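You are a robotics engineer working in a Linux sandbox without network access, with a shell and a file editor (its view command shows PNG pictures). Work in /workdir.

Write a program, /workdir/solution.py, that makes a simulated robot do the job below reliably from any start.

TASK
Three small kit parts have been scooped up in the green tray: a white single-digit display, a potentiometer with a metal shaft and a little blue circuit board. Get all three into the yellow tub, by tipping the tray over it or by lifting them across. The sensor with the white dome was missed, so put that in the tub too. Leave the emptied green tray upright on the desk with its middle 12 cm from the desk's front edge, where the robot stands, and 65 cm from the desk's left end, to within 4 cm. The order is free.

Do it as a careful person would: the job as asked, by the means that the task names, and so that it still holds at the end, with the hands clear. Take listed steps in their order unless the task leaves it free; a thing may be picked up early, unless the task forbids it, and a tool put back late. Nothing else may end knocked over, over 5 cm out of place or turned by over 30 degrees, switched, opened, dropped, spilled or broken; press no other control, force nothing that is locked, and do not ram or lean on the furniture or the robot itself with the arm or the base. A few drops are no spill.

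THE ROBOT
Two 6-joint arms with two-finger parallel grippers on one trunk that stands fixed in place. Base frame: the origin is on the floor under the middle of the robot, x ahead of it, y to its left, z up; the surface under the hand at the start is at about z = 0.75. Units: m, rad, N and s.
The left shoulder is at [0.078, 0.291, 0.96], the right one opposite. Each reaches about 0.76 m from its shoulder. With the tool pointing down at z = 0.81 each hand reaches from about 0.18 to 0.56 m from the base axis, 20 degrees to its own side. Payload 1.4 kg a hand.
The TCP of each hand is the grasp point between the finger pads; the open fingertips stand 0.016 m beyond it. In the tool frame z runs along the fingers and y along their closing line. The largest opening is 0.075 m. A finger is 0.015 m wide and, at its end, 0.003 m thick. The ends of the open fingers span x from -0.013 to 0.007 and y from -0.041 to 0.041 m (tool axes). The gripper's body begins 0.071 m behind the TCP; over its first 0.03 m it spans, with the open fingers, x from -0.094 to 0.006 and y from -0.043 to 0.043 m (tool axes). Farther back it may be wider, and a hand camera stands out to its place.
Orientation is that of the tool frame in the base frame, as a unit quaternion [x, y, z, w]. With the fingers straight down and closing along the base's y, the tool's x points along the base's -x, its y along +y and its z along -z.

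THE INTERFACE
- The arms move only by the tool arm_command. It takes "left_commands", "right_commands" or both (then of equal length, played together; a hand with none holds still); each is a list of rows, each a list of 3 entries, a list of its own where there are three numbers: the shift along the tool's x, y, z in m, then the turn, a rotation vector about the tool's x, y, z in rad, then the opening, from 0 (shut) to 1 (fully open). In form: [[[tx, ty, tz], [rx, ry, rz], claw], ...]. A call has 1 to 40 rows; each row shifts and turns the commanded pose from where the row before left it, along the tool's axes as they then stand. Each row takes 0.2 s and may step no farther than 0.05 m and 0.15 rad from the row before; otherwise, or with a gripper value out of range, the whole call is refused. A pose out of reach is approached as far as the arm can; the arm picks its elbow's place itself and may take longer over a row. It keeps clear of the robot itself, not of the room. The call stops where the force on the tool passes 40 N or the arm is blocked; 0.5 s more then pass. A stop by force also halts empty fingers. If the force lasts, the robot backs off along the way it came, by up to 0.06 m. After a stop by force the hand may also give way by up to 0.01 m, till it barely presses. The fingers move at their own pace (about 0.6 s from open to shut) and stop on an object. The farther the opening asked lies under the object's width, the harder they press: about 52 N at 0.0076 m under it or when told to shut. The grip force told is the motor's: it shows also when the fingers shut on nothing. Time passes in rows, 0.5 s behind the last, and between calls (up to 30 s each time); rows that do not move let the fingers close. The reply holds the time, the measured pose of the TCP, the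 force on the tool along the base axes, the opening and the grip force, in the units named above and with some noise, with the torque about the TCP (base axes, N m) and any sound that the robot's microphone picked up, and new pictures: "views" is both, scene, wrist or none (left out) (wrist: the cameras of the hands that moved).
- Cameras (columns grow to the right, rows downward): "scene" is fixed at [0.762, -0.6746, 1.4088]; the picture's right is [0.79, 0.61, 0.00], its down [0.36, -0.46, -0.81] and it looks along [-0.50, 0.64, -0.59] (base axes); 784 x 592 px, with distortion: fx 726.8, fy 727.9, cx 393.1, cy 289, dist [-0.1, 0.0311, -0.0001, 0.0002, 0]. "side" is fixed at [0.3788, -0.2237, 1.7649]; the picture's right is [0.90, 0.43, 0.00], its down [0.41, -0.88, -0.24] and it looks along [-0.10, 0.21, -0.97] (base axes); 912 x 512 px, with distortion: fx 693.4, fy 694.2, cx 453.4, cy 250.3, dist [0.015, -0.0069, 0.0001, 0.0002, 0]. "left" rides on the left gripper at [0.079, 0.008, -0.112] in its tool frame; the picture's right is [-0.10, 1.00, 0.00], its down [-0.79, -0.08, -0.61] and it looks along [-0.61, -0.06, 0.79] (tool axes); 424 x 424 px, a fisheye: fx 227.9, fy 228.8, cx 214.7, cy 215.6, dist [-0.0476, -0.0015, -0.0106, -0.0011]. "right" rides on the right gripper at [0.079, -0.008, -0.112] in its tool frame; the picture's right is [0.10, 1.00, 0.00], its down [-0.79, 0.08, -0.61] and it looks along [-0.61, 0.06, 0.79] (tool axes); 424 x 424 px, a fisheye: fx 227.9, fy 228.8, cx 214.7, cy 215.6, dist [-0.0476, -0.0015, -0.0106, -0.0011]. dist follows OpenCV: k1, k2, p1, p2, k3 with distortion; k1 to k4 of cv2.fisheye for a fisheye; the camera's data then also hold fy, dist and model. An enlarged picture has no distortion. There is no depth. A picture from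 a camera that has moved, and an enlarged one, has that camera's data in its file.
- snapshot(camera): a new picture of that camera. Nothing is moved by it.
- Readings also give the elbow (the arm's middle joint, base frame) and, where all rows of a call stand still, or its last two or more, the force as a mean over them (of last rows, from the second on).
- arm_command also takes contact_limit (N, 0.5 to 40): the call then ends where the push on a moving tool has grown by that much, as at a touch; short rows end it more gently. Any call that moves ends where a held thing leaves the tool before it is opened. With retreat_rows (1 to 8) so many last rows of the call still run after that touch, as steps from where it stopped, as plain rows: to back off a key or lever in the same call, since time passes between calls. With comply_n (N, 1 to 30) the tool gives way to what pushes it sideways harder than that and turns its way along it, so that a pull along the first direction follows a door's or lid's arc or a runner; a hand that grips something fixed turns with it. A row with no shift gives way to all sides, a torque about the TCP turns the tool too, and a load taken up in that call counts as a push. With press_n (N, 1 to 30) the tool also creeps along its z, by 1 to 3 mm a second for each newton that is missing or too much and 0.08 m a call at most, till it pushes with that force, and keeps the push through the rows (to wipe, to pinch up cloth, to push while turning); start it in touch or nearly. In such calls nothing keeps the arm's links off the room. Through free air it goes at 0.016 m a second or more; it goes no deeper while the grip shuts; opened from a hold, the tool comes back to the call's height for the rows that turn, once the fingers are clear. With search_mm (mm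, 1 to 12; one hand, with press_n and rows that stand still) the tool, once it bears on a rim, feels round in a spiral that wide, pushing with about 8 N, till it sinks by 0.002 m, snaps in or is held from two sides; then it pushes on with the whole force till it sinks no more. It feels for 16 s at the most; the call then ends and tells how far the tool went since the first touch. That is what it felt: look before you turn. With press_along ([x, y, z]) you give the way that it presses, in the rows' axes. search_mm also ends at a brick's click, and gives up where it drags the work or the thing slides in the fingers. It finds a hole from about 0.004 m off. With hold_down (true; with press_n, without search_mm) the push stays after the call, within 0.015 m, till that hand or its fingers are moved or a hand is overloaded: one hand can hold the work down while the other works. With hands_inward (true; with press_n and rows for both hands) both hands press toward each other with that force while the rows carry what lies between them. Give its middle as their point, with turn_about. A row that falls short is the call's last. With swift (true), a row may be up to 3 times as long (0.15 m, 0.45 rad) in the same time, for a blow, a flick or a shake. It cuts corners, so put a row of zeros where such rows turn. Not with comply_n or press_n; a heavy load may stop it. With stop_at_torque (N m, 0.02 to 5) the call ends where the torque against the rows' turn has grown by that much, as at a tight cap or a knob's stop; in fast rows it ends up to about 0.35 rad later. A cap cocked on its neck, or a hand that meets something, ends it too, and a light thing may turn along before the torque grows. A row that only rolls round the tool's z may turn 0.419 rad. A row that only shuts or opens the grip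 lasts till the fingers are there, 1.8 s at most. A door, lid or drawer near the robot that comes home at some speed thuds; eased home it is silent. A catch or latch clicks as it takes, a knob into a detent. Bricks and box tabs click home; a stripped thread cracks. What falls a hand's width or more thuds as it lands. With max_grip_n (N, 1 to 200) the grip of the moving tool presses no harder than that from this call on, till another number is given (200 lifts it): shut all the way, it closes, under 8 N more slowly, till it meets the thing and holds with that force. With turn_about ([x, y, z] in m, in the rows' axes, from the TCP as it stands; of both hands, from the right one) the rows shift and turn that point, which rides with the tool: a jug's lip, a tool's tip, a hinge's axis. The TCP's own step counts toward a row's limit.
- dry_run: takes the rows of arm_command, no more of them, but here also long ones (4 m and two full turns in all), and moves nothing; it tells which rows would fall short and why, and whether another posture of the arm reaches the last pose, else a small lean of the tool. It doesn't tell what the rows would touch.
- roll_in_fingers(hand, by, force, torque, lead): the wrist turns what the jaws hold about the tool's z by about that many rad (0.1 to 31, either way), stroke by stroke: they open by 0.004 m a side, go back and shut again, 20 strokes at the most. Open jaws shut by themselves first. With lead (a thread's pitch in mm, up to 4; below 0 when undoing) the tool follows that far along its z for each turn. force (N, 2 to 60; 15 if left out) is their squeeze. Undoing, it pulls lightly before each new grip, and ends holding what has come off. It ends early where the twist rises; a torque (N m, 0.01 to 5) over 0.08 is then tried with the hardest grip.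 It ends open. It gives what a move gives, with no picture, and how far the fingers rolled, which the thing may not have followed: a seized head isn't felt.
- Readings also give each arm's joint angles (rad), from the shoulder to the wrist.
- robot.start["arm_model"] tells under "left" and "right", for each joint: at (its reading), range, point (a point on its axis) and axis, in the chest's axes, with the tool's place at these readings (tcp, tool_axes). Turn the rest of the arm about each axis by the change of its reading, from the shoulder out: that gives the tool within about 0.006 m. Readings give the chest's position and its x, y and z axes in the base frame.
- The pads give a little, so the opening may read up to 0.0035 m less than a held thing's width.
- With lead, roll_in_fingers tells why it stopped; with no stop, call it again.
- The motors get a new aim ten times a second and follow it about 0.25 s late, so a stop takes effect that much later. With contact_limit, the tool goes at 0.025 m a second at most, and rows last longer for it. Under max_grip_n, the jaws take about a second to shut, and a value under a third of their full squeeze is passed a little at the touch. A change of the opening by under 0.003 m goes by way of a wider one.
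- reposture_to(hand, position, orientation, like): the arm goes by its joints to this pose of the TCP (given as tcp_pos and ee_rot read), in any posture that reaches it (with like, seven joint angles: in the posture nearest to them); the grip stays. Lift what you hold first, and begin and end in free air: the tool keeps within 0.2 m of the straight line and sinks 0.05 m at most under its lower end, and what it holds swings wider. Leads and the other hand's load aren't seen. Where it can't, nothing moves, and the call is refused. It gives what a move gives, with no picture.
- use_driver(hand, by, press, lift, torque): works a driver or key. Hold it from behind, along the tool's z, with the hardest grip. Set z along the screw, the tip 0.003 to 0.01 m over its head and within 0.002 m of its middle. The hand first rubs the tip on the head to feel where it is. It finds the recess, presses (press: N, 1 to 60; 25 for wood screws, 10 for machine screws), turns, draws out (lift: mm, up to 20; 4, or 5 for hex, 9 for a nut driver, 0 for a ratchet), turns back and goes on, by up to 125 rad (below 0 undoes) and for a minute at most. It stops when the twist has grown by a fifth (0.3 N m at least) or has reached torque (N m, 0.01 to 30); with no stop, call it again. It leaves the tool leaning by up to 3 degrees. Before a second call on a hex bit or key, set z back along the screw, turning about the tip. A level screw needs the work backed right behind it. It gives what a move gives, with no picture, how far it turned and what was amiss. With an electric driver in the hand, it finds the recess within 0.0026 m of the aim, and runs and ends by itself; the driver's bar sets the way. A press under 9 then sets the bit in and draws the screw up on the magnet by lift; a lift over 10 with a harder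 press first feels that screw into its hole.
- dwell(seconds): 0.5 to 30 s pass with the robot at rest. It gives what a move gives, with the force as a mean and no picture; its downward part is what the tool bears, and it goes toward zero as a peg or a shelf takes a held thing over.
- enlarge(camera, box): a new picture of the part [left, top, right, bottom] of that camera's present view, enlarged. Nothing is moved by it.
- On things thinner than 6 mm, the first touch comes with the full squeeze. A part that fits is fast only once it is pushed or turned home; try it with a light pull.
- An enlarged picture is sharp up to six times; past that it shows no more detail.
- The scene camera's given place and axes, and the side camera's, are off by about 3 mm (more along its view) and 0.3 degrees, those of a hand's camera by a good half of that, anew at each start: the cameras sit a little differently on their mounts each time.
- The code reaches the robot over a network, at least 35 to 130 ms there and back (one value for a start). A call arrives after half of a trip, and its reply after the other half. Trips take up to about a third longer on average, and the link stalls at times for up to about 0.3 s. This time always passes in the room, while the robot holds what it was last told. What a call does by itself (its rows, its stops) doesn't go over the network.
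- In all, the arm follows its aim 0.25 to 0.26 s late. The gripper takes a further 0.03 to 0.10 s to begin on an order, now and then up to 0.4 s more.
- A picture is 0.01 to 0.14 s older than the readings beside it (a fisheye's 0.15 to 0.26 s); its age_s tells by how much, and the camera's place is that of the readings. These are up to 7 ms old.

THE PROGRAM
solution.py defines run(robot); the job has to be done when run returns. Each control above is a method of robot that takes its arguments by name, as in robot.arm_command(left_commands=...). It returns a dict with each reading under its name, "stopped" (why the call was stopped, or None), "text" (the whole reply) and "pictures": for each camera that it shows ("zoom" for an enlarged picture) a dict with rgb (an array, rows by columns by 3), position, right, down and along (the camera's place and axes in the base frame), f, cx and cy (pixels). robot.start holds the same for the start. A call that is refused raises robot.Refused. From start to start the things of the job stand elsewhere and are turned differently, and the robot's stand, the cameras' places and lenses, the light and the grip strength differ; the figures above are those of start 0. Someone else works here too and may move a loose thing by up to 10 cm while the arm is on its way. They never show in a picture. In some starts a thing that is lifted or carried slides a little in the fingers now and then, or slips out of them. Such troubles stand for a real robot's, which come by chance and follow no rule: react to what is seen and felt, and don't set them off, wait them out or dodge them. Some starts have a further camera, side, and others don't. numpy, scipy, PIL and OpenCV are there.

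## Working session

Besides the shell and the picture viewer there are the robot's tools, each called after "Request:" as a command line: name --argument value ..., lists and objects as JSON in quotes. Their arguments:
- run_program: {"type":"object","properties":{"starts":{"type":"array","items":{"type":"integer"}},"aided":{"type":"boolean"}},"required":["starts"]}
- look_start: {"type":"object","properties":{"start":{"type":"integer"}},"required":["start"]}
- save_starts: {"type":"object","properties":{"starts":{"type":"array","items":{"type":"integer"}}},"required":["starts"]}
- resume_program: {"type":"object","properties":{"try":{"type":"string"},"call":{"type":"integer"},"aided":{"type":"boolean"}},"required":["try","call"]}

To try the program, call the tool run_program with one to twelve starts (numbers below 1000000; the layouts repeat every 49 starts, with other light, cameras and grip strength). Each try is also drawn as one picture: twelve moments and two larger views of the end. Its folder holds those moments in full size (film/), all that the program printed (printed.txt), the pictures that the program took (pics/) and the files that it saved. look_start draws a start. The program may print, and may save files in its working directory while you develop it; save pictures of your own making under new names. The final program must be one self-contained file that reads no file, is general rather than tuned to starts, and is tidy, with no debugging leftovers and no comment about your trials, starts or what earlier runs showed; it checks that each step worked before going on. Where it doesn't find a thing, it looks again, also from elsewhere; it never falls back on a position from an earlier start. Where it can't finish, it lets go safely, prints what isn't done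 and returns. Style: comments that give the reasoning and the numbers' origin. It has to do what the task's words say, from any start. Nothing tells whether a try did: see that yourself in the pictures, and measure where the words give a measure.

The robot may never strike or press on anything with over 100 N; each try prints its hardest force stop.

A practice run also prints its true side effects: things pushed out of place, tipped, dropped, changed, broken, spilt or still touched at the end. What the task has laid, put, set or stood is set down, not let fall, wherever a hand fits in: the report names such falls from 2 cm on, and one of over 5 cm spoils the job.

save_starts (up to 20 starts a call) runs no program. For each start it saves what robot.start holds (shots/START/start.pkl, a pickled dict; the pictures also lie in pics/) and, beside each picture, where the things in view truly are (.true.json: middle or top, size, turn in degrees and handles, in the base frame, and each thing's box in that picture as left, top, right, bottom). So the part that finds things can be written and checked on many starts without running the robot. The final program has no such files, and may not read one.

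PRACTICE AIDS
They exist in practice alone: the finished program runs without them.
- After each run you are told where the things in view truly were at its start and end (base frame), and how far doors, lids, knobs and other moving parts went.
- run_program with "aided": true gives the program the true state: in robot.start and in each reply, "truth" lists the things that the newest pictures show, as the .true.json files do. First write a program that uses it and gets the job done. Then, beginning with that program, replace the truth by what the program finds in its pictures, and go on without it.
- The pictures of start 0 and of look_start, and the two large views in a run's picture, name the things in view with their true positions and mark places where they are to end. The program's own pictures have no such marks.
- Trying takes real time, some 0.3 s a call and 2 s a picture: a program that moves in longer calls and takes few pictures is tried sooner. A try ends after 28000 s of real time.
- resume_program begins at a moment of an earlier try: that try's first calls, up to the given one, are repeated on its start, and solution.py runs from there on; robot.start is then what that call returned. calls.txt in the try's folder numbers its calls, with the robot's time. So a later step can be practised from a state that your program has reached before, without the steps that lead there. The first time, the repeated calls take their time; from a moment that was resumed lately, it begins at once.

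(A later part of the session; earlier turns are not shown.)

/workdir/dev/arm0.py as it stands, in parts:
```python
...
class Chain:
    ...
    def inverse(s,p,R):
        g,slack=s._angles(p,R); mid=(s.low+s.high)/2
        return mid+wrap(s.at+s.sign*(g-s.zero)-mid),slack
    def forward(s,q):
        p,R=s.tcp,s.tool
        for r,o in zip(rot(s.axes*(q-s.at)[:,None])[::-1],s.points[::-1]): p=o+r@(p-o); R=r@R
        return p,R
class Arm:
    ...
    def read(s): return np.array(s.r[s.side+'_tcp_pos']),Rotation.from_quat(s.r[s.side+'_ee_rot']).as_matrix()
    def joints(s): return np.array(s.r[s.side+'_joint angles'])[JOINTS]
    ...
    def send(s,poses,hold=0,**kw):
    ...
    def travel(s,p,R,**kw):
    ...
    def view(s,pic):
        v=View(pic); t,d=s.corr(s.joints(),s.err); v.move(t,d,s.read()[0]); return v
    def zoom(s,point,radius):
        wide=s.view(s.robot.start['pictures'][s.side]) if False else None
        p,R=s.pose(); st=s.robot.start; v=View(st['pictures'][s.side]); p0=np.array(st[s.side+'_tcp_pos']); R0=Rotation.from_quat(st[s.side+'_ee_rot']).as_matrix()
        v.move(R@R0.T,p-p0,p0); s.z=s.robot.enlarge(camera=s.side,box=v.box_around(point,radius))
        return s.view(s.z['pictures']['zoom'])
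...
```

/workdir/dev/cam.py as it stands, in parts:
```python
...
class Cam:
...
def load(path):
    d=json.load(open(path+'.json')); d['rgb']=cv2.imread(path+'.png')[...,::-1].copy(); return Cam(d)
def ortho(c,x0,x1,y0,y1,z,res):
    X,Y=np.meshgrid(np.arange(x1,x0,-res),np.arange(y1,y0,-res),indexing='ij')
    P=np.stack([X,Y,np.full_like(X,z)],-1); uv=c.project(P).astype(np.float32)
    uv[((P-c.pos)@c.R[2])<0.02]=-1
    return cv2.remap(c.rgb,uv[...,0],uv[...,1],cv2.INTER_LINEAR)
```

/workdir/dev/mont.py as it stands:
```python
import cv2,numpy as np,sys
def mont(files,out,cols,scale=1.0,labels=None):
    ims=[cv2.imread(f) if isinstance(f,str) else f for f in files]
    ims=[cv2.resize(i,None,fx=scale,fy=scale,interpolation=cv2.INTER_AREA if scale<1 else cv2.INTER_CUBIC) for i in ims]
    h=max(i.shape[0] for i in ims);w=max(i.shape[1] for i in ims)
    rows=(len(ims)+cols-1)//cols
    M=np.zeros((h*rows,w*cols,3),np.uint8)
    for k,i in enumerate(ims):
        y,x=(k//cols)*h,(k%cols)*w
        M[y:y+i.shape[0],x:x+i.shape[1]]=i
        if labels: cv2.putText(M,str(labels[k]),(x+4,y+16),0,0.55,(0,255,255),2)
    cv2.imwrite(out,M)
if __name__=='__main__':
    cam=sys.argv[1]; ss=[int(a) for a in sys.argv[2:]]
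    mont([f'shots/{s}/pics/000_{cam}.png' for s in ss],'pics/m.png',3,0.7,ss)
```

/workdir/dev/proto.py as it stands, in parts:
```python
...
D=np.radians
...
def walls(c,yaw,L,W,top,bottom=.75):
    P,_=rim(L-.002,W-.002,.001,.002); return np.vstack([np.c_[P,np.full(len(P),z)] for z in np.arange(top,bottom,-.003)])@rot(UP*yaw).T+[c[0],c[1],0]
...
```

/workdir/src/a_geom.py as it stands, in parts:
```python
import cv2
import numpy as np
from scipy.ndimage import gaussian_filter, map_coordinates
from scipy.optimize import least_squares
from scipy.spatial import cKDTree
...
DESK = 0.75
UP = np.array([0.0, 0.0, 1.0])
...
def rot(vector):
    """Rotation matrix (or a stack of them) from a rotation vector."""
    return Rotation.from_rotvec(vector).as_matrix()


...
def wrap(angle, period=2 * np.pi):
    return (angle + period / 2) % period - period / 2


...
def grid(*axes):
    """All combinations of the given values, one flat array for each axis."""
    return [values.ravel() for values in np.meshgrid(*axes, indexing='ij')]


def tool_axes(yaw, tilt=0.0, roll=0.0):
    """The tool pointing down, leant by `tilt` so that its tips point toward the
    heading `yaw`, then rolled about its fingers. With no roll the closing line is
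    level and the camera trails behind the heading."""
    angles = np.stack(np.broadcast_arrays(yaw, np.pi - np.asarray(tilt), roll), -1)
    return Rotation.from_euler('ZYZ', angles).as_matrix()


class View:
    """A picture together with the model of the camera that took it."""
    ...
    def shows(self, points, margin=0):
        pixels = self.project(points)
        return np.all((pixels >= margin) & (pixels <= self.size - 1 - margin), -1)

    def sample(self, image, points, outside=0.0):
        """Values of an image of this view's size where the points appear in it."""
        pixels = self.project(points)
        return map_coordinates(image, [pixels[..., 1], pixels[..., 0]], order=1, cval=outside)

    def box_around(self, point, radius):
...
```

View /workdir/pics/m.png

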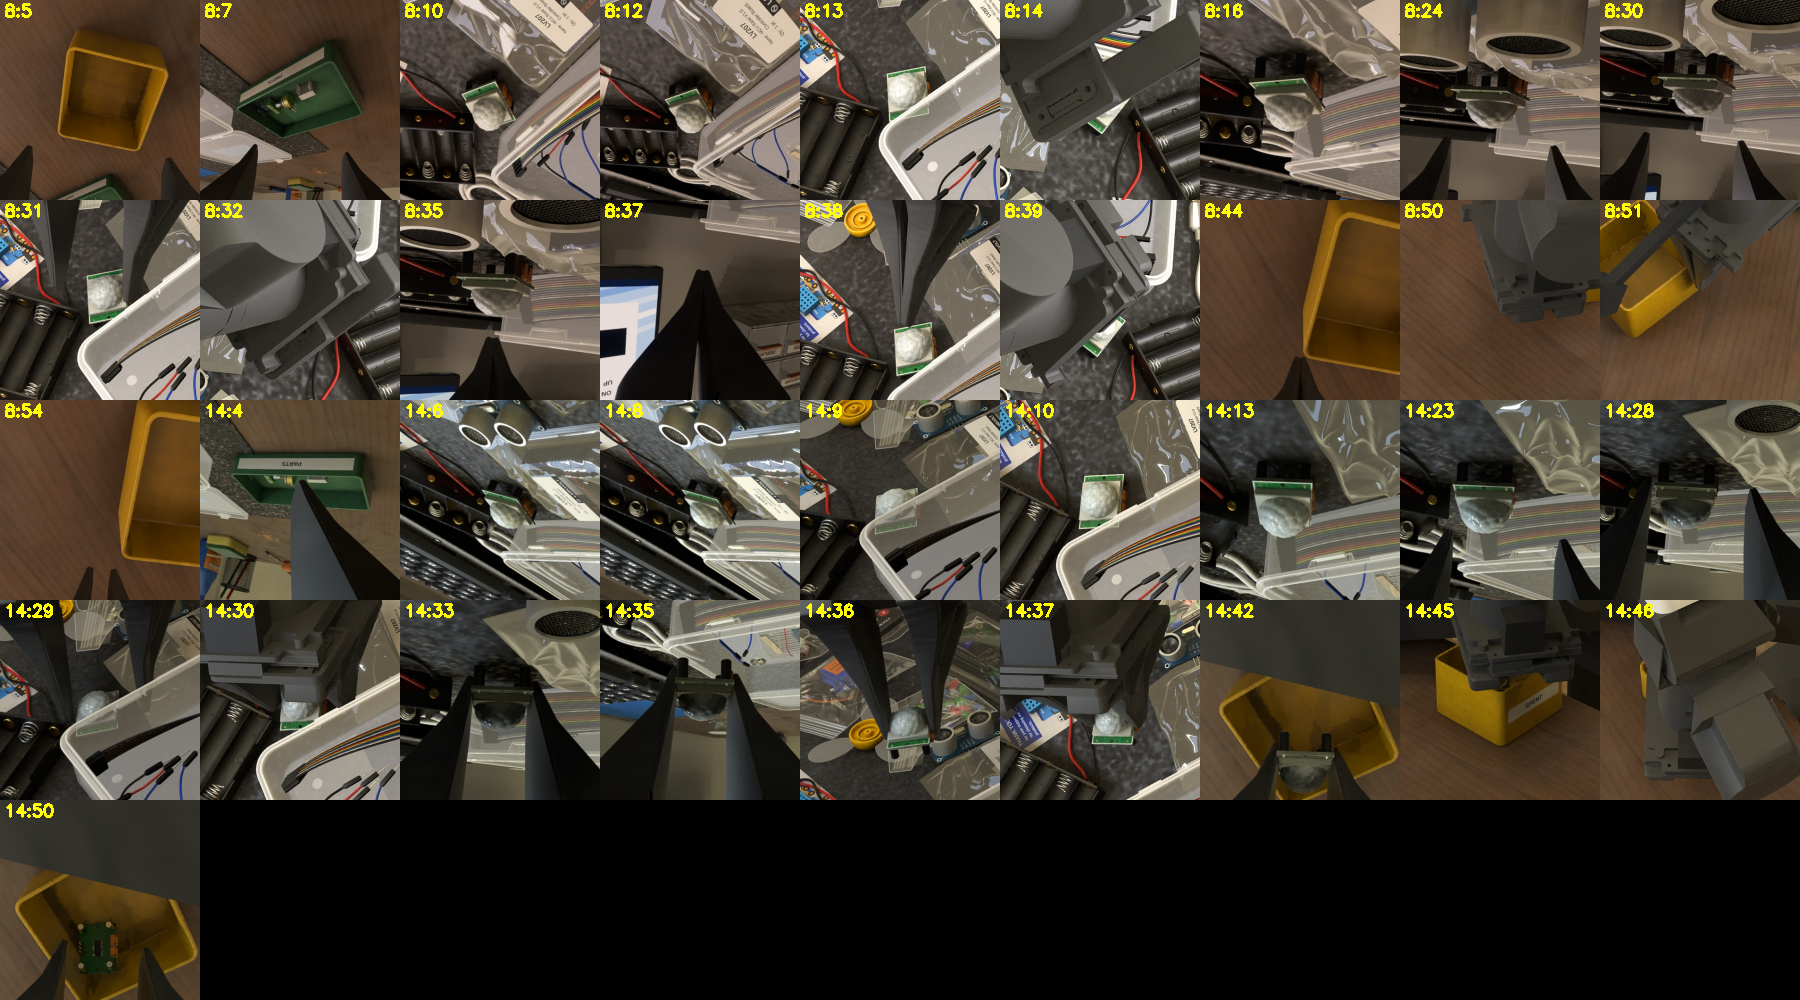

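```bash
cd /workdir; cat > solution.py <<'E'
import sys; sys.path.insert(0,'/workdir/dev')
from proto import *
import pickle
def run(robot):
    rng=np.random.default_rng(1); log=[]
    for side,sg in(('left',1),('right',-1)):
        a=Arm(robot,side)
        for p,t in (([.36,.3*sg,.90],5),([.55,.28*sg,.89],35),([.72,.25*sg,.90],66)):
            a.travel(p,tool_axes(0,D(t))); q0=a.chain.inverse(*a.aim)[0]
            for i in range(9):
                qp=a.joints(); q=q0+rng.uniform(-1,1,6)*[.06,.04,.05,.08,.08,.1]
                n=[1,3][i%2]; qa=a.chain.inverse(*a.aim)[0]
                a.send([a.chain.forward(qa+(q-qa)*k/(n+1)) for k in range(1,n+2)])
                log.append((side,t,n,qp,q,a.joints(),a.chain.inverse(*a.read())[0],a.r[side+'_contact_force']))
        a.travel([.3,.35*sg,.98],tool_axes(0,D(10)))
    pickle.dump(log,open('log.pkl','wb'))
E
```

```text
(no output)
```

Request:
run_program --starts '[0,3,5]' --aided true

```text
start 0: the program ran to its end; ended at 79 s after 62 calls; force stops 0; side effects: none; picture: runs/009_start0/film.png
truly, at the start (base frame, m): motion sensor middle [0.619, -0.107, 0.764], turned -34.0 degrees; spent cell tub top [0.281, -0.13, 0.752], turned 21.0 degrees; motor driver board middle [0.437, 0.1, 0.76], turned -90.0 degrees; single-digit display middle [0.375, 0.097, 0.759], turned -90.0 degrees; potentiometer middle [0.406, 0.105, 0.762], turned -90.0 degrees; parts tray middle [0.392, 0.11, 0.763], turned 0.0 degrees; desk middle [0.65, -0.2, 0.375], turned -90.0 degrees; remote right key middle [0.515, -0.37, 0.759], slid to -0.0 (shut 0.0, open 0.0); remote three key middle [0.511, -0.352, 0.759], slid to -0.0 (shut 0.0, open 0.0); remote six key middle [0.509, -0.342, 0.759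], slid to -0.0 (shut 0.0, open 0.0); remote nine key middle [0.506, -0.332, 0.759], slid to -0.0 (shut 0.0, open 0.0); remote hash key middle [0.504, -0.322, 0.759], slid to -0.0 (shut 0.0, open 0.0); remote up key middle [0.529, -0.378, 0.759], slid to -0.0 (shut 0.0, open 0.0); remote ok key middle [0.526, -0.368, 0.759], slid to -0.0 (shut 0.0, open 0.0); remote down key middle [0.524, -0.359, 0.759], slid to -0.0 (shut 0.0, open 0.0); remote two key middle [0.521, -0.349, 0.759], slid to -0.0 (shut 0.0, open 0.0)
truly, at the end (base frame, m): motion sensor middle [0.619, -0.107, 0.764], turned -34.0 degrees; spent cell tub top [0.281, -0.13, 0.752], turned 21.0 degrees; motor driver board middle [0.437, 0.1, 0.76], turned -90.0 degrees; single-digit display middle [0.375, 0.097, 0.759], turned -90.0 degrees; potentiometer middle [0.406, 0.105, 0.762], turned -90.0 degrees; parts tray middle [0.392, 0.11, 0.763], turned 0.0 degrees; desk middle [0.65, -0.2, 0.375], turned -90.0 degrees; remote hash key middle [0.504, -0.322, 0.759], slid to -0.0 (shut 0.0, open 0.0); remote nine key middle [0.506, -0.332, 0.759], slid to -0.0 (shut 0.0, open 0.0); remote six key middle [0.509, -0.342, 0.759], slid to -0.0 (shut 0.0, open 0.0); remote three key middle [0.511, -0.352, 0.759], slid to -0.0 (shut 0.0, open 0.0); spent cell tub middle [0.281, -0.13, 0.775], turned 21.0 degrees; remote right key middle [0.515, -0.37, 0.759], slid to -0.0 (shut 0.0, open 0.0); remote zero key middle [0.515, -0.32, 0.759], slid to -0.0 (shut 0.0, open 0.0); remote eight key middle [0.517, -0.33, 0.759], slid to -0.0 (shut 0.0, open 0.0); remote five key middle [0.519, -0.34, 0.759], slid to -0.0 (shut 0.0, open 0.0)
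truly, parts that move: remote right key slides from 0 (shut) to 0 (open) mm: -0 at the start, -0 to -0 on the way, -0 at the end; remote three key slides from 0 (shut) to 0 (open) mm: -0 at the start, -0 to -0 on the way, -0 at the end; remote six key slides from 0 (shut) to 0 (open) mm: -0 at the start, -0 to -0 on the way, -0 at the end; remote nine key slides from 0 (shut) to 0 (open) mm: -0 at the start, -0 to -0 on the way, -0 at the end; remote hash key slides from 0 (shut) to 0 (open) mm: -0 at the start, -0 to -0 on the way, -0 at the end; remote up key slides from 0 (shut) to 0 (open) mm: -0 at the start, -0 to -0 on the way, -0 at the end; remote ok key slides from 0 (shut) to 0 (open) mm: -0 at the start, -0 to -0 on the way, -0 at the end; remote down key slides from 0 (shut) to 0 (open) mm: -0 at the start, -0 to -0 on the way, -0 at the end

start 3: the program ran to its end; ended at 77 s after 62 calls; force stops 0; side effects: none; picture: runs/009_start3/film.png
truly, at the start (base frame, m): motion sensor middle [0.669, -0.107, 0.764], turned -34.0 degrees; spent cell tub top [0.306, -0.112, 0.752], turned -50.0 degrees; motor driver board middle [0.487, 0.1, 0.76], turned -90.0 degrees; single-digit display middle [0.425, 0.097, 0.759], turned -90.0 degrees; potentiometer middle [0.456, 0.105, 0.762], turned -90.0 degrees; parts tray middle [0.442, 0.11, 0.763], turned 0.0 degrees; desk middle [0.7, -0.2, 0.375], turned -90.0 degrees; potentiometer shaft middle [0.468, 0.1, 0.762], turned to 0.0 degrees (shut 0.0, open 300.0); spent cell tub middle [0.306, -0.112, 0.775], turned -50.0 degrees; sleeved remote control middle [0.57, -0.344, 0.756], turned -168.0 degrees; left kit box clip middle [0.607, 0.261, 0.766], turned to 80.0 degrees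 (shut 0.0, open 80.0); fresh alkaline cell middle [0.608, -0.49, 0.761], turned -90.0 degrees; kit box lid middle [0.642, 0.164, 0.772], turned to 186.0 degrees (shut 0.0, open 186.0); sealed character display pack middle [0.529, -0.214, 0.761], turned 0.0 degrees; fan rig switch middle [0.549, -0.67, 0.779], slid to 0.0 (shut 0.0, open 0.008); jumper wire middle [0.584, -0.029, 0.755], turned 0.0 degrees
truly, at the end (base frame, m): motion sensor middle [0.669, -0.107, 0.764], turned -34.0 degrees; spent cell tub top [0.306, -0.112, 0.752], turned -50.0 degrees; motor driver board middle [0.487, 0.1, 0.76], turned -90.0 degrees; single-digit display middle [0.425, 0.097, 0.759], turned -90.0 degrees; potentiometer middle [0.456, 0.105, 0.762], turned -90.0 degrees; parts tray middle [0.442, 0.11, 0.763], turned 0.0 degrees; desk middle [0.7, -0.2, 0.375], turned -90.0 degrees; spent cell tub middle [0.306, -0.112, 0.775], turned -50.0 degrees; sealed character display pack middle [0.529, -0.214, 0.761], turned 0.0 degrees; sleeved remote control middle [0.57, -0.344, 0.756], turned -168.0 degrees; potentiometer shaft middle [0.468, 0.1, 0.762], turned to 0.0 degrees (shut 0.0, open 300.0); left kit box clip middle [0.607, 0.261, 0.766], turned to 80.0 degrees (shut 0.0, open 80.0); zip bag with a servo middle [0.623, -0.268, 0.76], turned 0.0 degrees; sealed diode pack middle [0.603, -0.199, 0.758], turned 0.0 degrees; zip bag with a motor middle [0.634, -0.337, 0.76], turned 0.0 degrees; fresh alkaline cell middle [0.608, -0.49, 0.761], turned -90.0 degrees
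truly, parts that move: potentiometer shaft turns from 0 (shut) to 300 (open) degrees: 0 at the start, 0 to 0 on the way, 0 at the end; left kit box clip turns from 0 (shut) to 80 (open) degrees: 80 at the start, 80 to 80 on the way, 80 at the end; kit box lid turns from 0 (shut) to 186 (open) degrees: 186 at the start, 186 to 186 on the way, 186 at the end; fan rig switch slides from 0 (shut) to 8 (open) mm: 0 at the start, 0 to 0 on the way, 0 at the end; ctrl key slides from 0 (shut) to 4 (open) mm: -0 at the start, -0 to -0 on the way, -0 at the end; shift key slides from 0 (shut) to 4 (open) mm: -0 at the start, -0 to -0 on the way, -0 at the end; fn key slides from 0 (shut) to 4 (open) mm: -0 at the start, -0 to -0 on the way, -0 at the end; caps key slides from 0 (shut) to 4 (open) mm: -0 at the start, -0 to -0 on the way, -0 at the end

start 5: the program ran to its end; ended at 78 s after 62 calls; force stops 0; side effects: none; picture: runs/009_start5/film.png
truly, at the start (base frame, m): motion sensor middle [0.669, -0.057, 0.764], turned -34.0 degrees; spent cell tub top [0.371, 0.037, 0.752], turned 96.0 degrees; motor driver board middle [0.487, 0.15, 0.76], turned -90.0 degrees; single-digit display middle [0.425, 0.147, 0.759], turned -90.0 degrees; potentiometer middle [0.456, 0.155, 0.762], turned -90.0 degrees; parts tray middle [0.442, 0.16, 0.763], turned 0.0 degrees; desk middle [0.7, -0.15, 0.375], turned -90.0 degrees; spent cell tub middle [0.371, 0.037, 0.775], turned 96.0 degrees; remote three key middle [0.561, -0.302, 0.759], slid to -0.0 (shut 0.0, open 0.0); remote six key middle [0.559, -0.292, 0.759], slid to -0.0 (shut 0.0, open 0.0); remote nine key middle [0.556, -0.282, 0.759], slid to -0.0 (shut 0.0, open 0.0); remote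 hash key middle [0.554, -0.273, 0.759], slid to -0.0 (shut 0.0, open 0.0); remote two key middle [0.571, -0.3, 0.759], slid to -0.0 (shut 0.0, open 0.0); remote five key middle [0.569, -0.29, 0.759], slid to -0.0 (shut 0.0, open 0.0); sleeved remote control middle [0.57, -0.294, 0.756], turned -168.0 degrees; remote eight key middle [0.567, -0.28, 0.759], slid to -0.0 (shut 0.0, open 0.0)
truly, at the end (base frame, m): motion sensor middle [0.669, -0.057, 0.764], turned -34.0 degrees; spent cell tub top [0.371, 0.037, 0.752], turned 96.0 degrees; motor driver board middle [0.487, 0.15, 0.76], turned -90.0 degrees; single-digit display middle [0.425, 0.147, 0.759], turned -90.0 degrees; potentiometer middle [0.456, 0.155, 0.762], turned -90.0 degrees; parts tray middle [0.442, 0.16, 0.763], turned 0.0 degrees; desk middle [0.7, -0.15, 0.375], turned -90.0 degrees; remote nine key middle [0.556, -0.282, 0.759], slid to -0.0 (shut 0.0, open 0.0); remote six key middle [0.559, -0.292, 0.759], slid to -0.0 (shut 0.0, open 0.0); remote three key middle [0.561, -0.302, 0.759], slid to -0.0 (shut 0.0, open 0.0); remote hash key middle [0.554, -0.273, 0.759], slid to -0.0 (shut 0.0, open 0.0); remote five key middle [0.569, -0.29, 0.759], slid to -0.0 (shut 0.0, open 0.0); remote eight key middle [0.567, -0.28, 0.759], slid to -0.0 (shut 0.0, open 0.0); remote two key middle [0.571, -0.3, 0.759], slid to -0.0 (shut 0.0, open 0.0); remote zero key middle [0.565, -0.271, 0.759], slid to -0.0 (shut 0.0, open 0.0); sleeved remote control middle [0.57, -0.294, 0.756], turned -168.0 degrees
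truly, parts that move: remote three key slides from 0 (shut) to 0 (open) mm: -0 at the start, -0 to -0 on the way, -0 at the end; remote six key slides from 0 (shut) to 0 (open) mm: -0 at the start, -0 to -0 on the way, -0 at the end; remote nine key slides from 0 (shut) to 0 (open) mm: -0 at the start, -0 to -0 on the way, -0 at the end; remote hash key slides from 0 (shut) to 0 (open) mm: -0 at the start, -0 to -0 on the way, -0 at the end; remote two key slides from 0 (shut) to 0 (open) mm: -0 at the start, -0 to -0 on the way, -0 at the end; remote five key slides from 0 (shut) to 0 (open) mm: -0 at the start, -0 to -0 on the way, -0 at the end; remote eight key slides from 0 (shut) to 0 (open) mm: -0 at the start, -0 to -0 on the way, -0 at the end; kit box lid turns from 0 (shut) to 186 (open) degrees: 186 at the start, 186 to 186 on the way, 186 at the end
```

```bash
cd /workdir; cat > dev/t8.py <<'E'
import pickle,numpy as np
np.set_printoptions(suppress=True,linewidth=200,precision=1)
for s in (0,3,5):
    L=pickle.load(open(f'runs/009_start{s}/log.pkl','rb'))
    for side in('left','right'):
        for t in(5,35,66):
            l=[x for x in L if x[0]==side and x[1]==t]
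            qp,qc,qm,qi=[np.array([x[k] for x in l]) for k in(3,4,5,6)]
            lag=(qc-qm)*1000; d=(qm-qp)*1000
            o=[]
            for j in range(6):
                P=lag[d[:,j]>4,j];N=lag[d[:,j]<-4,j]
                o.append('%5.1f±%3.1f/%5.1f±%3.1f'%(P.mean() if len(P) else np.nan,P.std() if len(P) else 0,N.mean() if len(N) else np.nan,N.std() if len(N) else 0))
            print(s,side[0],'%2d'%t,' | '.join(o))
E
python3 dev/t8.py
```

```text
0 l  5   3.6±2.1/ -5.8±1.8 |  10.7±2.2/ -9.9±0.2 |   6.7±0.5/-10.4±2.7 |   6.1±2.3/ -6.8±2.3 |   3.7±1.5/ -2.6±1.3 |   1.5±2.6/ -8.3±1.5
0 l 35   5.0±1.3/ -1.0±2.3 |  13.8±3.0/-13.0±0.8 |  -2.2±1.7/-11.1±2.0 |   7.7±1.2/ -2.2±4.1 |   8.6±1.6/ -4.5±2.9 |   5.2±2.8/ -6.1±0.9
0 l 66   4.2±3.4/ -2.5±1.7 |  10.4±2.1/-15.7±1.8 |   8.2±6.1/-15.3±4.3 |   7.3±6.6/ -2.2±0.2 |   4.0±1.9/ -4.8±2.3 |   4.8±1.8/ -8.2±0.8
0 r  5   3.6±1.4/ -5.2±1.5 |  11.8±2.3/ -6.9±1.9 |   1.0±2.1/ -5.1±5.0 |   2.2±4.1/ -2.4±2.2 |   4.0±0.4/ -5.2±2.6 |   3.7±1.8/ -4.9±1.2
0 r 35   2.5±2.0/ -4.3±1.6 |  18.1±1.5/ -9.3±0.8 |   0.5±3.5/-12.6±2.6 |   7.0±5.0/ -5.4±5.5 |   4.9±2.8/ -5.6±1.9 |   4.5±2.1/ -2.9±0.7
0 r 66   1.5±0.9/ -4.3±1.7 |  15.5±0.8/-12.2±1.8 |   5.5±2.7/-16.1±5.9 |  10.7±5.0/ -8.9±3.2 |   3.3±2.3/ -3.6±3.8 |   5.8±1.0/ -2.2±2.5
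3 l  5   6.3±2.0/ -2.5±2.4 |   8.4±2.7/-10.5±3.7 |   7.8±2.5/ -4.6±2.5 |   3.6±3.8/ -5.4±3.7 |   7.3±3.6/ -4.9±0.8 |   4.8±4.2/ -4.6±2.7
3 l 35   1.9±1.9/ -1.9±1.7 |  12.8±1.9/-13.7±4.7 |   2.8±8.3/ -4.8±7.3 |   9.9±4.0/ -3.7±5.4 |   5.9±1.6/ -6.7±2.6 |   5.8±2.1/ -6.1±3.1
3 l 66   2.9±1.8/ -3.0±3.3 |  21.9±7.6/  nan±0.0 |  -3.2±8.5/-13.0±2.9 |  10.8±8.8/  1.9±7.1 |   5.8±3.6/ -6.8±3.0 |   6.1±2.1/ -5.6±2.4
3 r  5   4.1±3.4/ -4.4±3.0 |   8.1±2.1/-10.0±2.4 |   4.4±3.5/ -2.5±1.4 |  -1.4±2.9/ -5.4±3.3 |   7.0±1.1/ -4.9±0.4 |   1.2±2.6/ -1.0±2.4
3 r 35   5.5±0.2/ -1.9±1.3 |  11.3±1.6/-16.8±4.0 |   1.9±5.0/ -6.6±3.2 |   7.7±7.2/ -5.2±7.0 |  10.7±2.2/ -5.0±1.6 |   6.0±0.9/ -4.4±1.1
3 r 66   4.8±3.4/ -2.1±1.5 |  12.9±2.9/-21.7±0.0 |  11.8±4.5/  3.0±8.8 |   2.2±3.5/-10.1±3.0 |   5.4±1.9/  0.0±3.7 |   6.3±1.0/ -4.7±2.2
5 l  5   3.2±1.3/ -4.4±2.0 |   8.5±2.8/-11.3±1.9 |   7.2±3.2/ -8.6±5.5 |   2.8±3.0/ -5.8±3.0 |   2.1±3.6/ -7.5±2.5 |   5.9±0.2/ -6.6±2.9
5 l 35   3.5±1.6/ -5.0±1.3 |  11.3±1.3/-13.5±1.5 |   2.7±3.4/ -6.6±2.2 |   4.4±5.8/ -9.6±3.9 |   3.9±1.3/ -4.9±3.6 |   4.7±2.2/ -6.1±2.6
5 l 66   1.0±2.4/ -3.6±3.4 |   9.3±11.4/-21.5±0.0 |   4.4±3.4/ -6.1±7.7 |   2.8±8.6/ -4.0±4.8 |   4.1±4.7/ -8.0±1.9 |   7.8±1.9/ -6.0±1.5
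5 r  5   2.8±3.0/ -3.1±2.3 |   9.9±1.4/-10.0±2.5 |   3.0±3.2/ -8.6±0.5 |   7.5±0.9/ -3.3±3.0 |   4.1±2.3/ -5.8±1.7 |   7.1±1.6/ -4.3±3.0
5 r 35   2.4±1.6/ -4.9±1.5 |  13.5±3.5/-15.0±2.1 |   2.0±4.8/ -8.8±5.8 |   4.6±3.2/ -6.0±4.1 |   4.4±1.7/ -7.9±2.2 |   5.3±1.7/ -6.7±2.7
5 r 66   1.7±1.1/ -5.3±2.1 |  16.2±2.5/-13.5±2.6 |  -0.3±2.4/-11.2±1.9 |  11.1±2.9/ -9.5±3.8 |   2.1±3.5/ -4.4±2.9 |   4.9±3.9/ -6.4±0.8
```

```bash
cd /workdir; cat > dev/data.py <<'E'
import sys,json,pickle,glob; sys.path.insert(0,'/workdir/src'); sys.path.insert(0,'/workdir/dev')
import numpy as np,cv2
from mont import mont
np.set_printoptions(suppress=True,linewidth=200,precision=4)
def start(s): return pickle.load(open(f'/workdir/shots/{s}/start.pkl','rb'))
def truth(s):
    T={}
    for f in glob.glob(f'/workdir/shots/{s}/pics/*.true.json'):
        d=json.load(open(f))
        for t in (d if isinstance(d,list) else d.get('things',d.get('truth'))): T.setdefault(t['name'],dict(t,c=np.array(t.get('centre',t.get('top')))))
    return T
def deskf(T):
    d=T['desk']; a=np.radians(d['yaw']+90); R=np.array([[np.cos(a),-np.sin(a),0],[np.sin(a),np.cos(a),0],[0,0,1]])
    return lambda x,y,z=.75: np.stack(np.broadcast_arrays(np.asarray(x)-.65,np.asarray(y)+.2,z),-1)@R.T+[d['c'][0],d['c'][1],0]
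E
cat > dev/t9.py <<'E'
from data import *
from a_geom import *
img=np.full((800,1000,3),255,np.uint8)
col={'tray':(0,160,0),'tub':(0,200,255),'wood':(30,70,140),'mat':(0,0,0),'box':(200,100,200),'floor':(255,100,0)}
S={k:[] for k in col}
for s in range(60):
    st=start(s);T=truth(s);f=deskf(T)
    for cam in('scene','side','left','right'):
        v=View(st['pictures'][cam]); im=cv2.GaussianBlur(v.rgb.astype(np.float32),(0,0),.8)
        g=lambda x0,x1,y0,y1,z:f(*grid(np.linspace(x0,x1,5),np.linspace(y0,y1,5)),z)
        P={'tray':g(.35,.44,.085,.135,.77),'tub':T['spent cell tub']['c']*[1,1,0]+np.c_[(*grid([-.015,0,.015],[-.015,0,.015]),np.full(9,.785))],'wood':g(.2,.3,.2,.4,.75),'mat':g(.46,.5,-.47,-.43,.75),'box':g(.54,.64,.1,.2,.76),'floor':g(.0,.12,-.6,.6,.75)}
        for k,p in P.items():
            if not v.shows(p,5).all() and k!='floor': continue
            p=p[v.shows(p,5)]
            if len(p)<5: continue
            c=np.median(np.stack([v.sample(im[...,i],p) for i in range(3)],-1),0)+2
            u,w=np.log(c[0]/c[1]),np.log(c[2]/c[1]); S[k].append((u,w,c.max(),cam in('scene','side')))
            cv2.circle(img,(int(600+u*500),int(150-w*200)),3,col[k],-1 if cam in('scene','side') else 1)
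for u in np.arange(-1,.9,.2): cv2.putText(img,'%.1f'%u,(int(590+u*500),790),0,.4,(0,0,0))
for w in np.arange(-3,.6,.5): cv2.putText(img,'%.1f'%w,(5,int(155-w*200)),0,.4,(0,0,0))
cv2.imwrite('/workdir/pics/o.png',img)
for k,a in S.items():
    a=np.array(a)
    for fx in(1,0):
        b=a[a[:,3]==fx]
        if len(b): print(k,fx,len(b),[np.percentile(b[:,i],[3,50,97]).round(2) for i in range(3)])
E
cd dev; python3 t9.py
```

```text
tray 1 120 [array([-0.46, -0.29, -0.2 ]), array([-0.51, -0.42, -0.33]), array([52.69, 68.4 , 90.58])]
tray 0 90 [array([-0.54, -0.22,  0.06]), array([-0.5 , -0.34, -0.21]), array([37.34, 62.95, 89.87])]
tub 1 120 [array([0.32, 0.39, 0.47]), array([-2.94, -1.39, -0.93]), array([ 66.74, 100.39, 143.17])]
tub 0 107 [array([0.04, 0.41, 0.5 ]), array([-3.01, -2.17, -0.23]), array([ 44.11,  82.95, 126.82])]
wood 1 89 [array([0.05, 0.31, 0.39]), array([-0.49, -0.4 , -0.17]), array([ 45.19,  78.17, 101.55])]
wood 0 78 [array([0.04, 0.29, 0.36]), array([-0.46, -0.38, -0.11]), array([ 30.95,  88.35, 108.81])]
mat 1 67 [array([0.03, 0.08, 0.14]), array([-0.2 , -0.14, -0.09]), array([49.45, 59.55, 81.66])]
mat 0 96 [array([-0.04,  0.06,  0.29]), array([-0.34, -0.1 ,  0.03]), array([ 49.37,  67.87, 103.02])]
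box 1 94 [array([-0.02,  0.04,  0.09]), array([-0.12, -0.06, -0.02]), array([126.79, 152.71, 178.14])]
box 0 119 [array([-0.03,  0.03,  0.19]), array([-0.28, -0.07, -0.  ]), array([ 29.43, 158.93, 201.19])]
floor 1 120 [array([0.01, 0.1 , 0.3 ]), array([-0.49, -0.23, -0.09]), array([ 39.93,  56.42, 111.31])]
floor 0 81 [array([0.05, 0.22, 0.31]), array([-0.52, -0.37, -0.15]), array([ 46.16,  86.42, 145.56])]
```

View /workdir/pics/o.png

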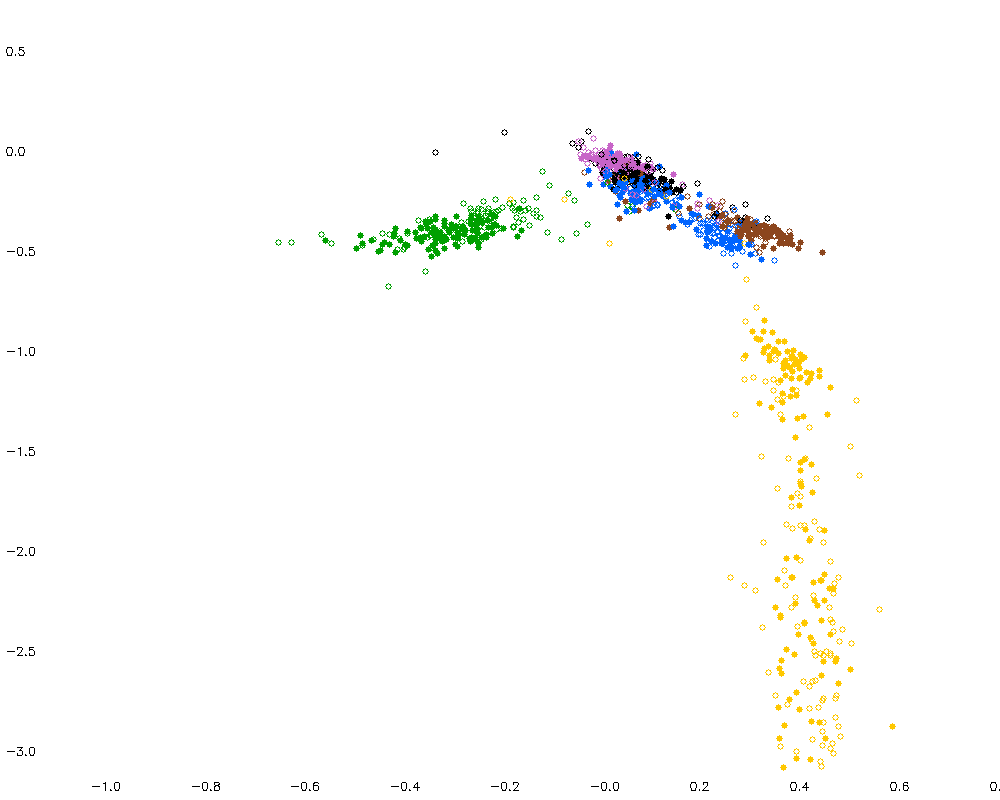

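```bash
cd /workdir/dev; cat > t10.py <<'E'
from data import *
from cam import *
ims=[];lab=[]
for s in map(int,sys.argv[1:]):
    st=start(s)
    for cam in('scene','side','left','right'):
        c=Cam(st['pictures'][cam]); im=ortho(c,-.2,1.2,-.8,1.0,.75,.004)
        ims.append(np.clip(im[...,::-1]*1.6,0,255).astype(np.uint8)); lab.append(f'{s} {cam}')
mont(ims,'/workdir/pics/m.png',4,1,lab)
E
python3 t10.py 0 8 14 29
```

```text
(no output)
```

View /workdir/pics/m.png

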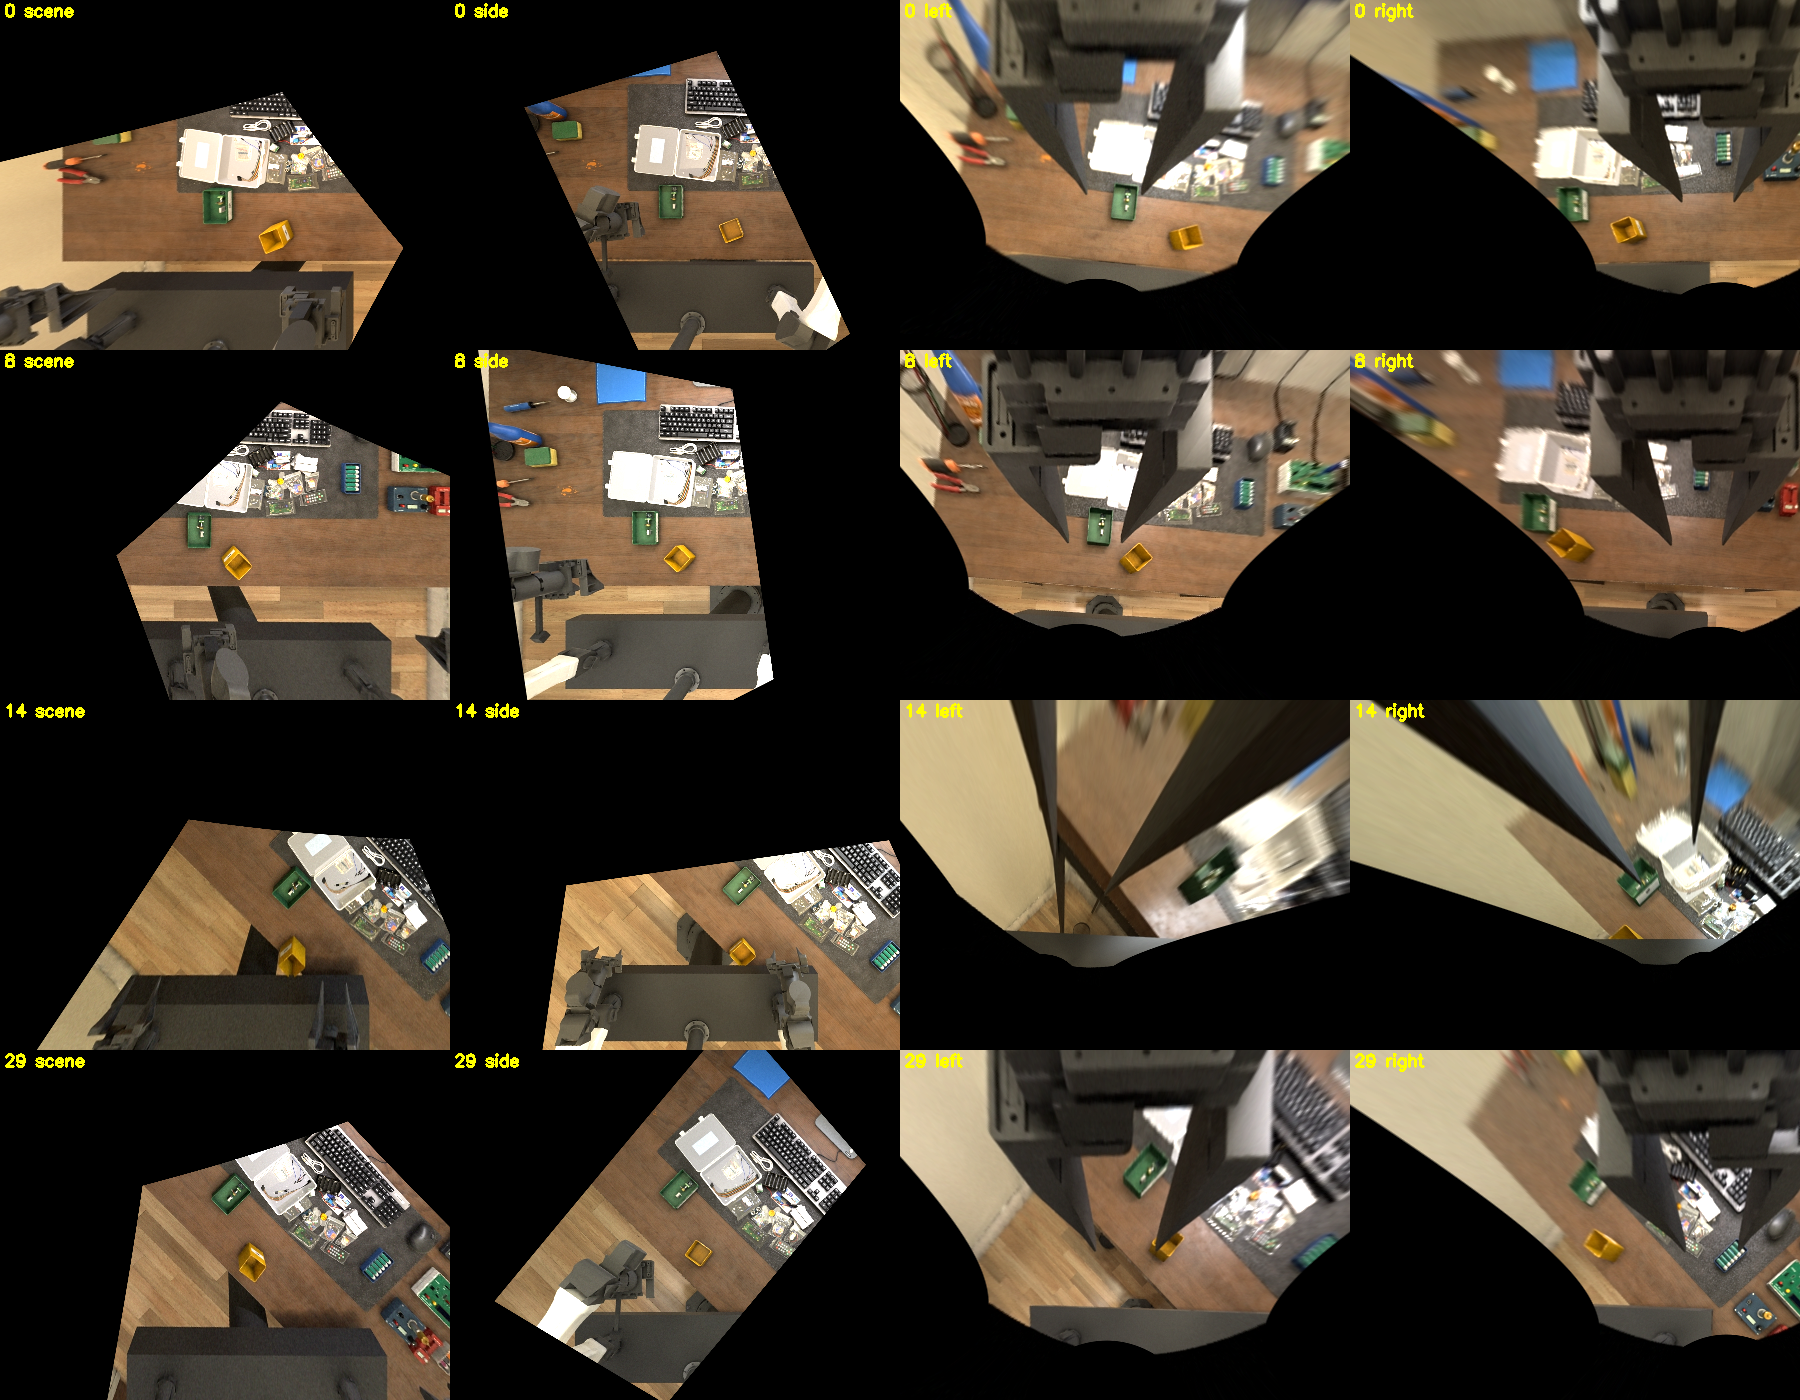

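```bash
cd /workdir; python3 - <<'E'
s=open('src/a_geom.py').read()
s=s.replace('''import cv2
import numpy as np
from scipy.ndimage import gaussian_filter, map_coordinates
''','''from collections import namedtuple
from functools import cached_property

import cv2
import numpy as np
from scipy import ndimage
''')
s=s.replace('''        return map_coordinates(image, [pixels[..., 1], pixels[..., 0]], order=1, cval=outside)
''','''        return ndimage.map_coordinates(image, [pixels[..., 1], pixels[..., 0]], np.float32,
                                       order=1, cval=outside)
''')
s+='''
    @cached_property
    def colours(self):
        return Colours(self.rgb)


class Colours:
    """A picture's colours as logarithmic ratios, which shade leaves almost alone."""

    def __init__(self, rgb):
        # The small offset keeps the grain of black pixels from counting as colour.
        self.rgb = cv2.GaussianBlur(rgb, (0, 0), 0.8).astype(np.float32) + 2
        red, green, blue = np.moveaxis(self.rgb, -1, 0)
        self.light = self.rgb.max(-1)
        self.red, self.blue = np.log(red / green), np.log(blue / green)
        # (red, blue) is near (-0.3, -0.4) on the tray, (0.4, -1 or less) on the tub,
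        # (0.3, -0.4) on wood and (0.05, -0.1) on grey things, each give or take 0.1.
        # The limits lie between these.
        lit = self.light > 14
        self.green = lit & (self.red < -0.12) & (self.blue < -0.18)
        self.yellow = lit & (self.red > 0.15) & (self.blue < -0.72)
        self.wood = lit & (self.red > 0.17) & (self.blue < -0.2) & ~self.yellow
        self.grey = (abs(self.red - 0.04) < 0.12) & (abs(self.blue + 0.08) < 0.2)


class Chart:
    """A level grid of square cells on which pictures are laid out as a plan."""

    def __init__(self, middle, half, cell):
        self.cell = cell
        self.corner = np.asarray(middle)[:2] - half
        counts = np.round(2 * np.broadcast_to(half, 2) / cell).astype(int) + 1
        self.xy = self.corner + cell * np.moveaxis(np.indices(counts), 0, -1)

    def at(self, z):
        return np.concatenate([self.xy, np.full_like(self.xy[..., :1], z)], -1)

    def index(self, points):
        return (np.asarray(points)[..., :2] - self.corner) / self.cell

    def read(self, plan, points, outside=0.0):
        return ndimage.map_coordinates(plan, np.moveaxis(self.index(points), -1, 0), np.float32,
                                       order=1, cval=outside)

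    def disc(self, radius):
        size = 2 * int(round(radius / self.cell)) + 1
        return cv2.getStructuringElement(cv2.MORPH_ELLIPSE, (size, size))

    def peaks(self, plan, apart, count):
        """The highest local maxima, as (value, place)."""
        top = (plan == cv2.dilate(plan, self.disc(apart))) & (plan > 0)
        found = []
        for value, place in sorted(zip(plan[top], self.xy[top]), key=lambda peak: -peak[0]):
            if all(np.linalg.norm(place - other) > apart for _, other in found):
                found.append((value, place))
            if len(found) == count:
                break
        return found


# All of the desk that either hand can reach, with a margin.
WORKSPACE = Chart((0.48, -0.05), np.array([0.40, 0.75]), 0.003)
'''
open('src/a_geom.py','w').write(s)
E
cat > src/c_bins.py <<'E'
from a_geom import *


# ---------------------------------------------------------------- tray and tub

# Outer sizes. `ridge` weighs red, green and blue so that the lit top of the rim stands
# out both from the shaded walls and from the wood. `period` is the turn that looks alike.
Kind = namedtuple('Kind', 'name length width height colour ridge period')
TRAY = Kind('green tray', 0.130, 0.090, 0.0245, 'green', (-0.7, 1.0, 0.0), np.pi)
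TUB = Kind('yellow tub', 0.074, 0.074, 0.050, 'yellow', (0.5, 0.5, -1.0), np.pi / 2)
WALL = 0.002


class Bin:
    """The tray or the tub, standing upright on the desk."""

    def __init__(self, kind, place, yaw):
        self.kind, self.yaw = kind, yaw
        self.middle = np.array([place[0], place[1], DESK + kind.height])
        self.axes = rot(UP * yaw)
        self.half = np.array([kind.length, kind.width]) / 2

    def outside(self, points):
        """Level distance from the outer faces of the walls, negative within them."""
        beyond = abs((points - self.middle) @ self.axes[:, :2]) - self.half
        return np.linalg.norm(np.maximum(beyond, 0), axis=-1) + np.minimum(beyond.max(-1), 0)

    def distance(self, points):
        """Distance from the walls."""
        level = abs(self.outside(points) + WALL / 2) - WALL / 2
        return extruded(level, points[..., 2] - self.middle[2])

    def corners(self, drop=0.0):
        signs = np.array([(1, 1), (-1, 1), (-1, -1), (1, -1)])
        return self.middle + (signs * self.half) @ self.axes[:, :2].T - UP * drop

    def rim(self):
        """Points along the rim's outer edge, short of the round corners, and their normals."""
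        points, normals = [], []
        corners = self.corners()
        for first, second in zip(corners, np.roll(corners, -1, 0)):
            length = np.linalg.norm(second - first)
            along = (second - first) / length
            steps = np.arange(0.008, length - 0.0079, 0.003)
            points.append(first + steps[:, None] * along)
            normals.append(np.tile(np.cross(along, UP), (len(steps), 1)))
        return np.vstack(points), np.vstack(normals)

    def silhouette(self, view, chart):
        """The cells that the bin hides from the view in a plan at the height of its rim."""
        foot = self.corners(self.kind.height) - view.position
        foot = view.position + foot * (self.middle[2] - view.position[2]) / foot[:, 2:]
        cells = chart.index(np.vstack([self.corners(), foot]))[:, ::-1]
        mask = np.zeros(chart.xy.shape[:2], np.uint8)
        cv2.fillConvexPoly(mask, cv2.convexHull(np.int32(cells * 16)), 1, shift=4)
        return mask


def extruded(level, above):
    """Distance from an upright solid, given that from its outline and that over its top."""
    return (np.hypot(np.maximum(level, 0), np.maximum(above, 0))
            + np.minimum(np.maximum(level, above), 0))


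def find_bin(view, kind):
    """The place where a patch of the bin's colour has the bin's outline, or None."""
    top = DESK + kind.height
    if view.position[2] < top + 0.03:
        return None
    colour = getattr(view.colours, kind.colour).astype(np.float32)
    # Wood speaks against the bin; other colours may be contents, a label or a finger.
    votes = colour - 0.9 * view.colours.wood - 0.1 * (1 - colour)
    spread = cv2.blur(view.sample(colour, WORKSPACE.at(top)),
                      (int(kind.width / WORKSPACE.cell),) * 2)
    best_score, best = 0.4, None
    for share, place in WORKSPACE.peaks(spread, 0.05, 3):
        if share < 0.3:
            break
        chart = Chart(place, 0.14, 0.0015)
        plan, coloured = (view.sample(image, chart.at(top)) for image in (votes, colour))
        for yaw in np.arange(0, kind.period, np.radians(3)):
            shape = Bin(kind, place, yaw).silhouette(view, chart)
            ring = cv2.dilate(shape, chart.disc(0.012)) - shape
            scores = (cv2.filter2D(plan, -1, np.float32(shape), borderType=0)
                      - cv2.filter2D(coloured, -1, np.float32(ring), borderType=0)) / shape.sum()
            if scores.max() > best_score:
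                best_score = scores.max()
                best = Bin(kind, chart.xy[np.unravel_index(scores.argmax(), scores.shape)], yaw)
    if best: best.score = best_score
    return best
E
cat > dev/t11.py <<'E'
from data import *
from c_bins import *
import time
t0=time.time();E={}
for s in range(int(sys.argv[1]),int(sys.argv[2])):
    st=start(s);T=truth(s)
    for cam in('scene','side'):
        v=View(st['pictures'][cam])
        for k,n in((TRAY,'parts tray'),(TUB,'spent cell tub')):
            b=find_bin(v,k); t=T[n]
            if b is None: print(s,cam,n,None); continue
            e=np.r_[(b.middle-t['c'])[:2]*1000,np.degrees(wrap(b.yaw-np.radians(t['yaw']),k.period)),b.score]; E.setdefault((cam,n),[]).append(e)
            if np.hypot(*e[:2])>9 or abs(e[2])>4 or e[3]<.6: print(s,cam,n,e.round(2))
for k,e in E.items(): print(k,np.mean(e,0).round(2),np.std(e,0).round(2))
print(time.time()-t0)
E
cd dev; python3 t11.py 0 60
```

```text
1 scene parts tray [10.5   5.5   0.    0.73]
1 scene spent cell tub [9.5  5.5  3.   0.93]
10 scene spent cell tub [-3.   -1.5  -5.    0.91]
14 scene spent cell tub [11.   -2.    0.    0.81]
16 scene spent cell tub [-4.    1.5   4.    0.91]
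27 scene parts tray [ 5.5  12.    0.    0.64]
27 scene spent cell tub [ 3.5 10.5  2.   0.8]
30 scene parts tray [ 9.5  -0.5   0.    0.81]
30 scene spent cell tub [ 7.    0.   -5.    0.92]
37 scene parts tray [11.5  -6.    0.    0.72]
37 scene spent cell tub [ 7.5  -5.5  -1.    0.87]
39 scene parts tray [9.   2.5  0.   0.83]
39 scene spent cell tub [ 8.5   5.5  -1.    0.84]
41 scene spent cell tub [ 5.    7.5  -1.    0.86]
51 side parts tray [8.5  3.   0.   0.81]
52 scene parts tray [-4.   10.5   0.    0.75]
53 scene parts tray [ 3.5  10.5   0.    0.75]
53 scene spent cell tub [ 4.    9.5  -1.    0.89]
55 scene spent cell tub [4.5  9.   0.   0.91]
58 scene parts tray [-1.   10.    0.    0.79]
58 side parts tray [8.   5.5  0.   0.84]
('scene', 'parts tray') [ 1.69  0.43 -0.    0.81] [4.03 4.23 0.55 0.06]
('scene', 'spent cell tub') [ 0.83  0.58 -0.3   0.89] [4.34 4.09 1.79 0.04]
('side', 'parts tray') [2.59 1.71 0.1  0.8 ] [2.49 2.51 0.54 0.04]
('side', 'spent cell tub') [ 0.76  1.16 -0.1   0.89] [2.1  2.2  1.3  0.04]
142.0363314151764
```

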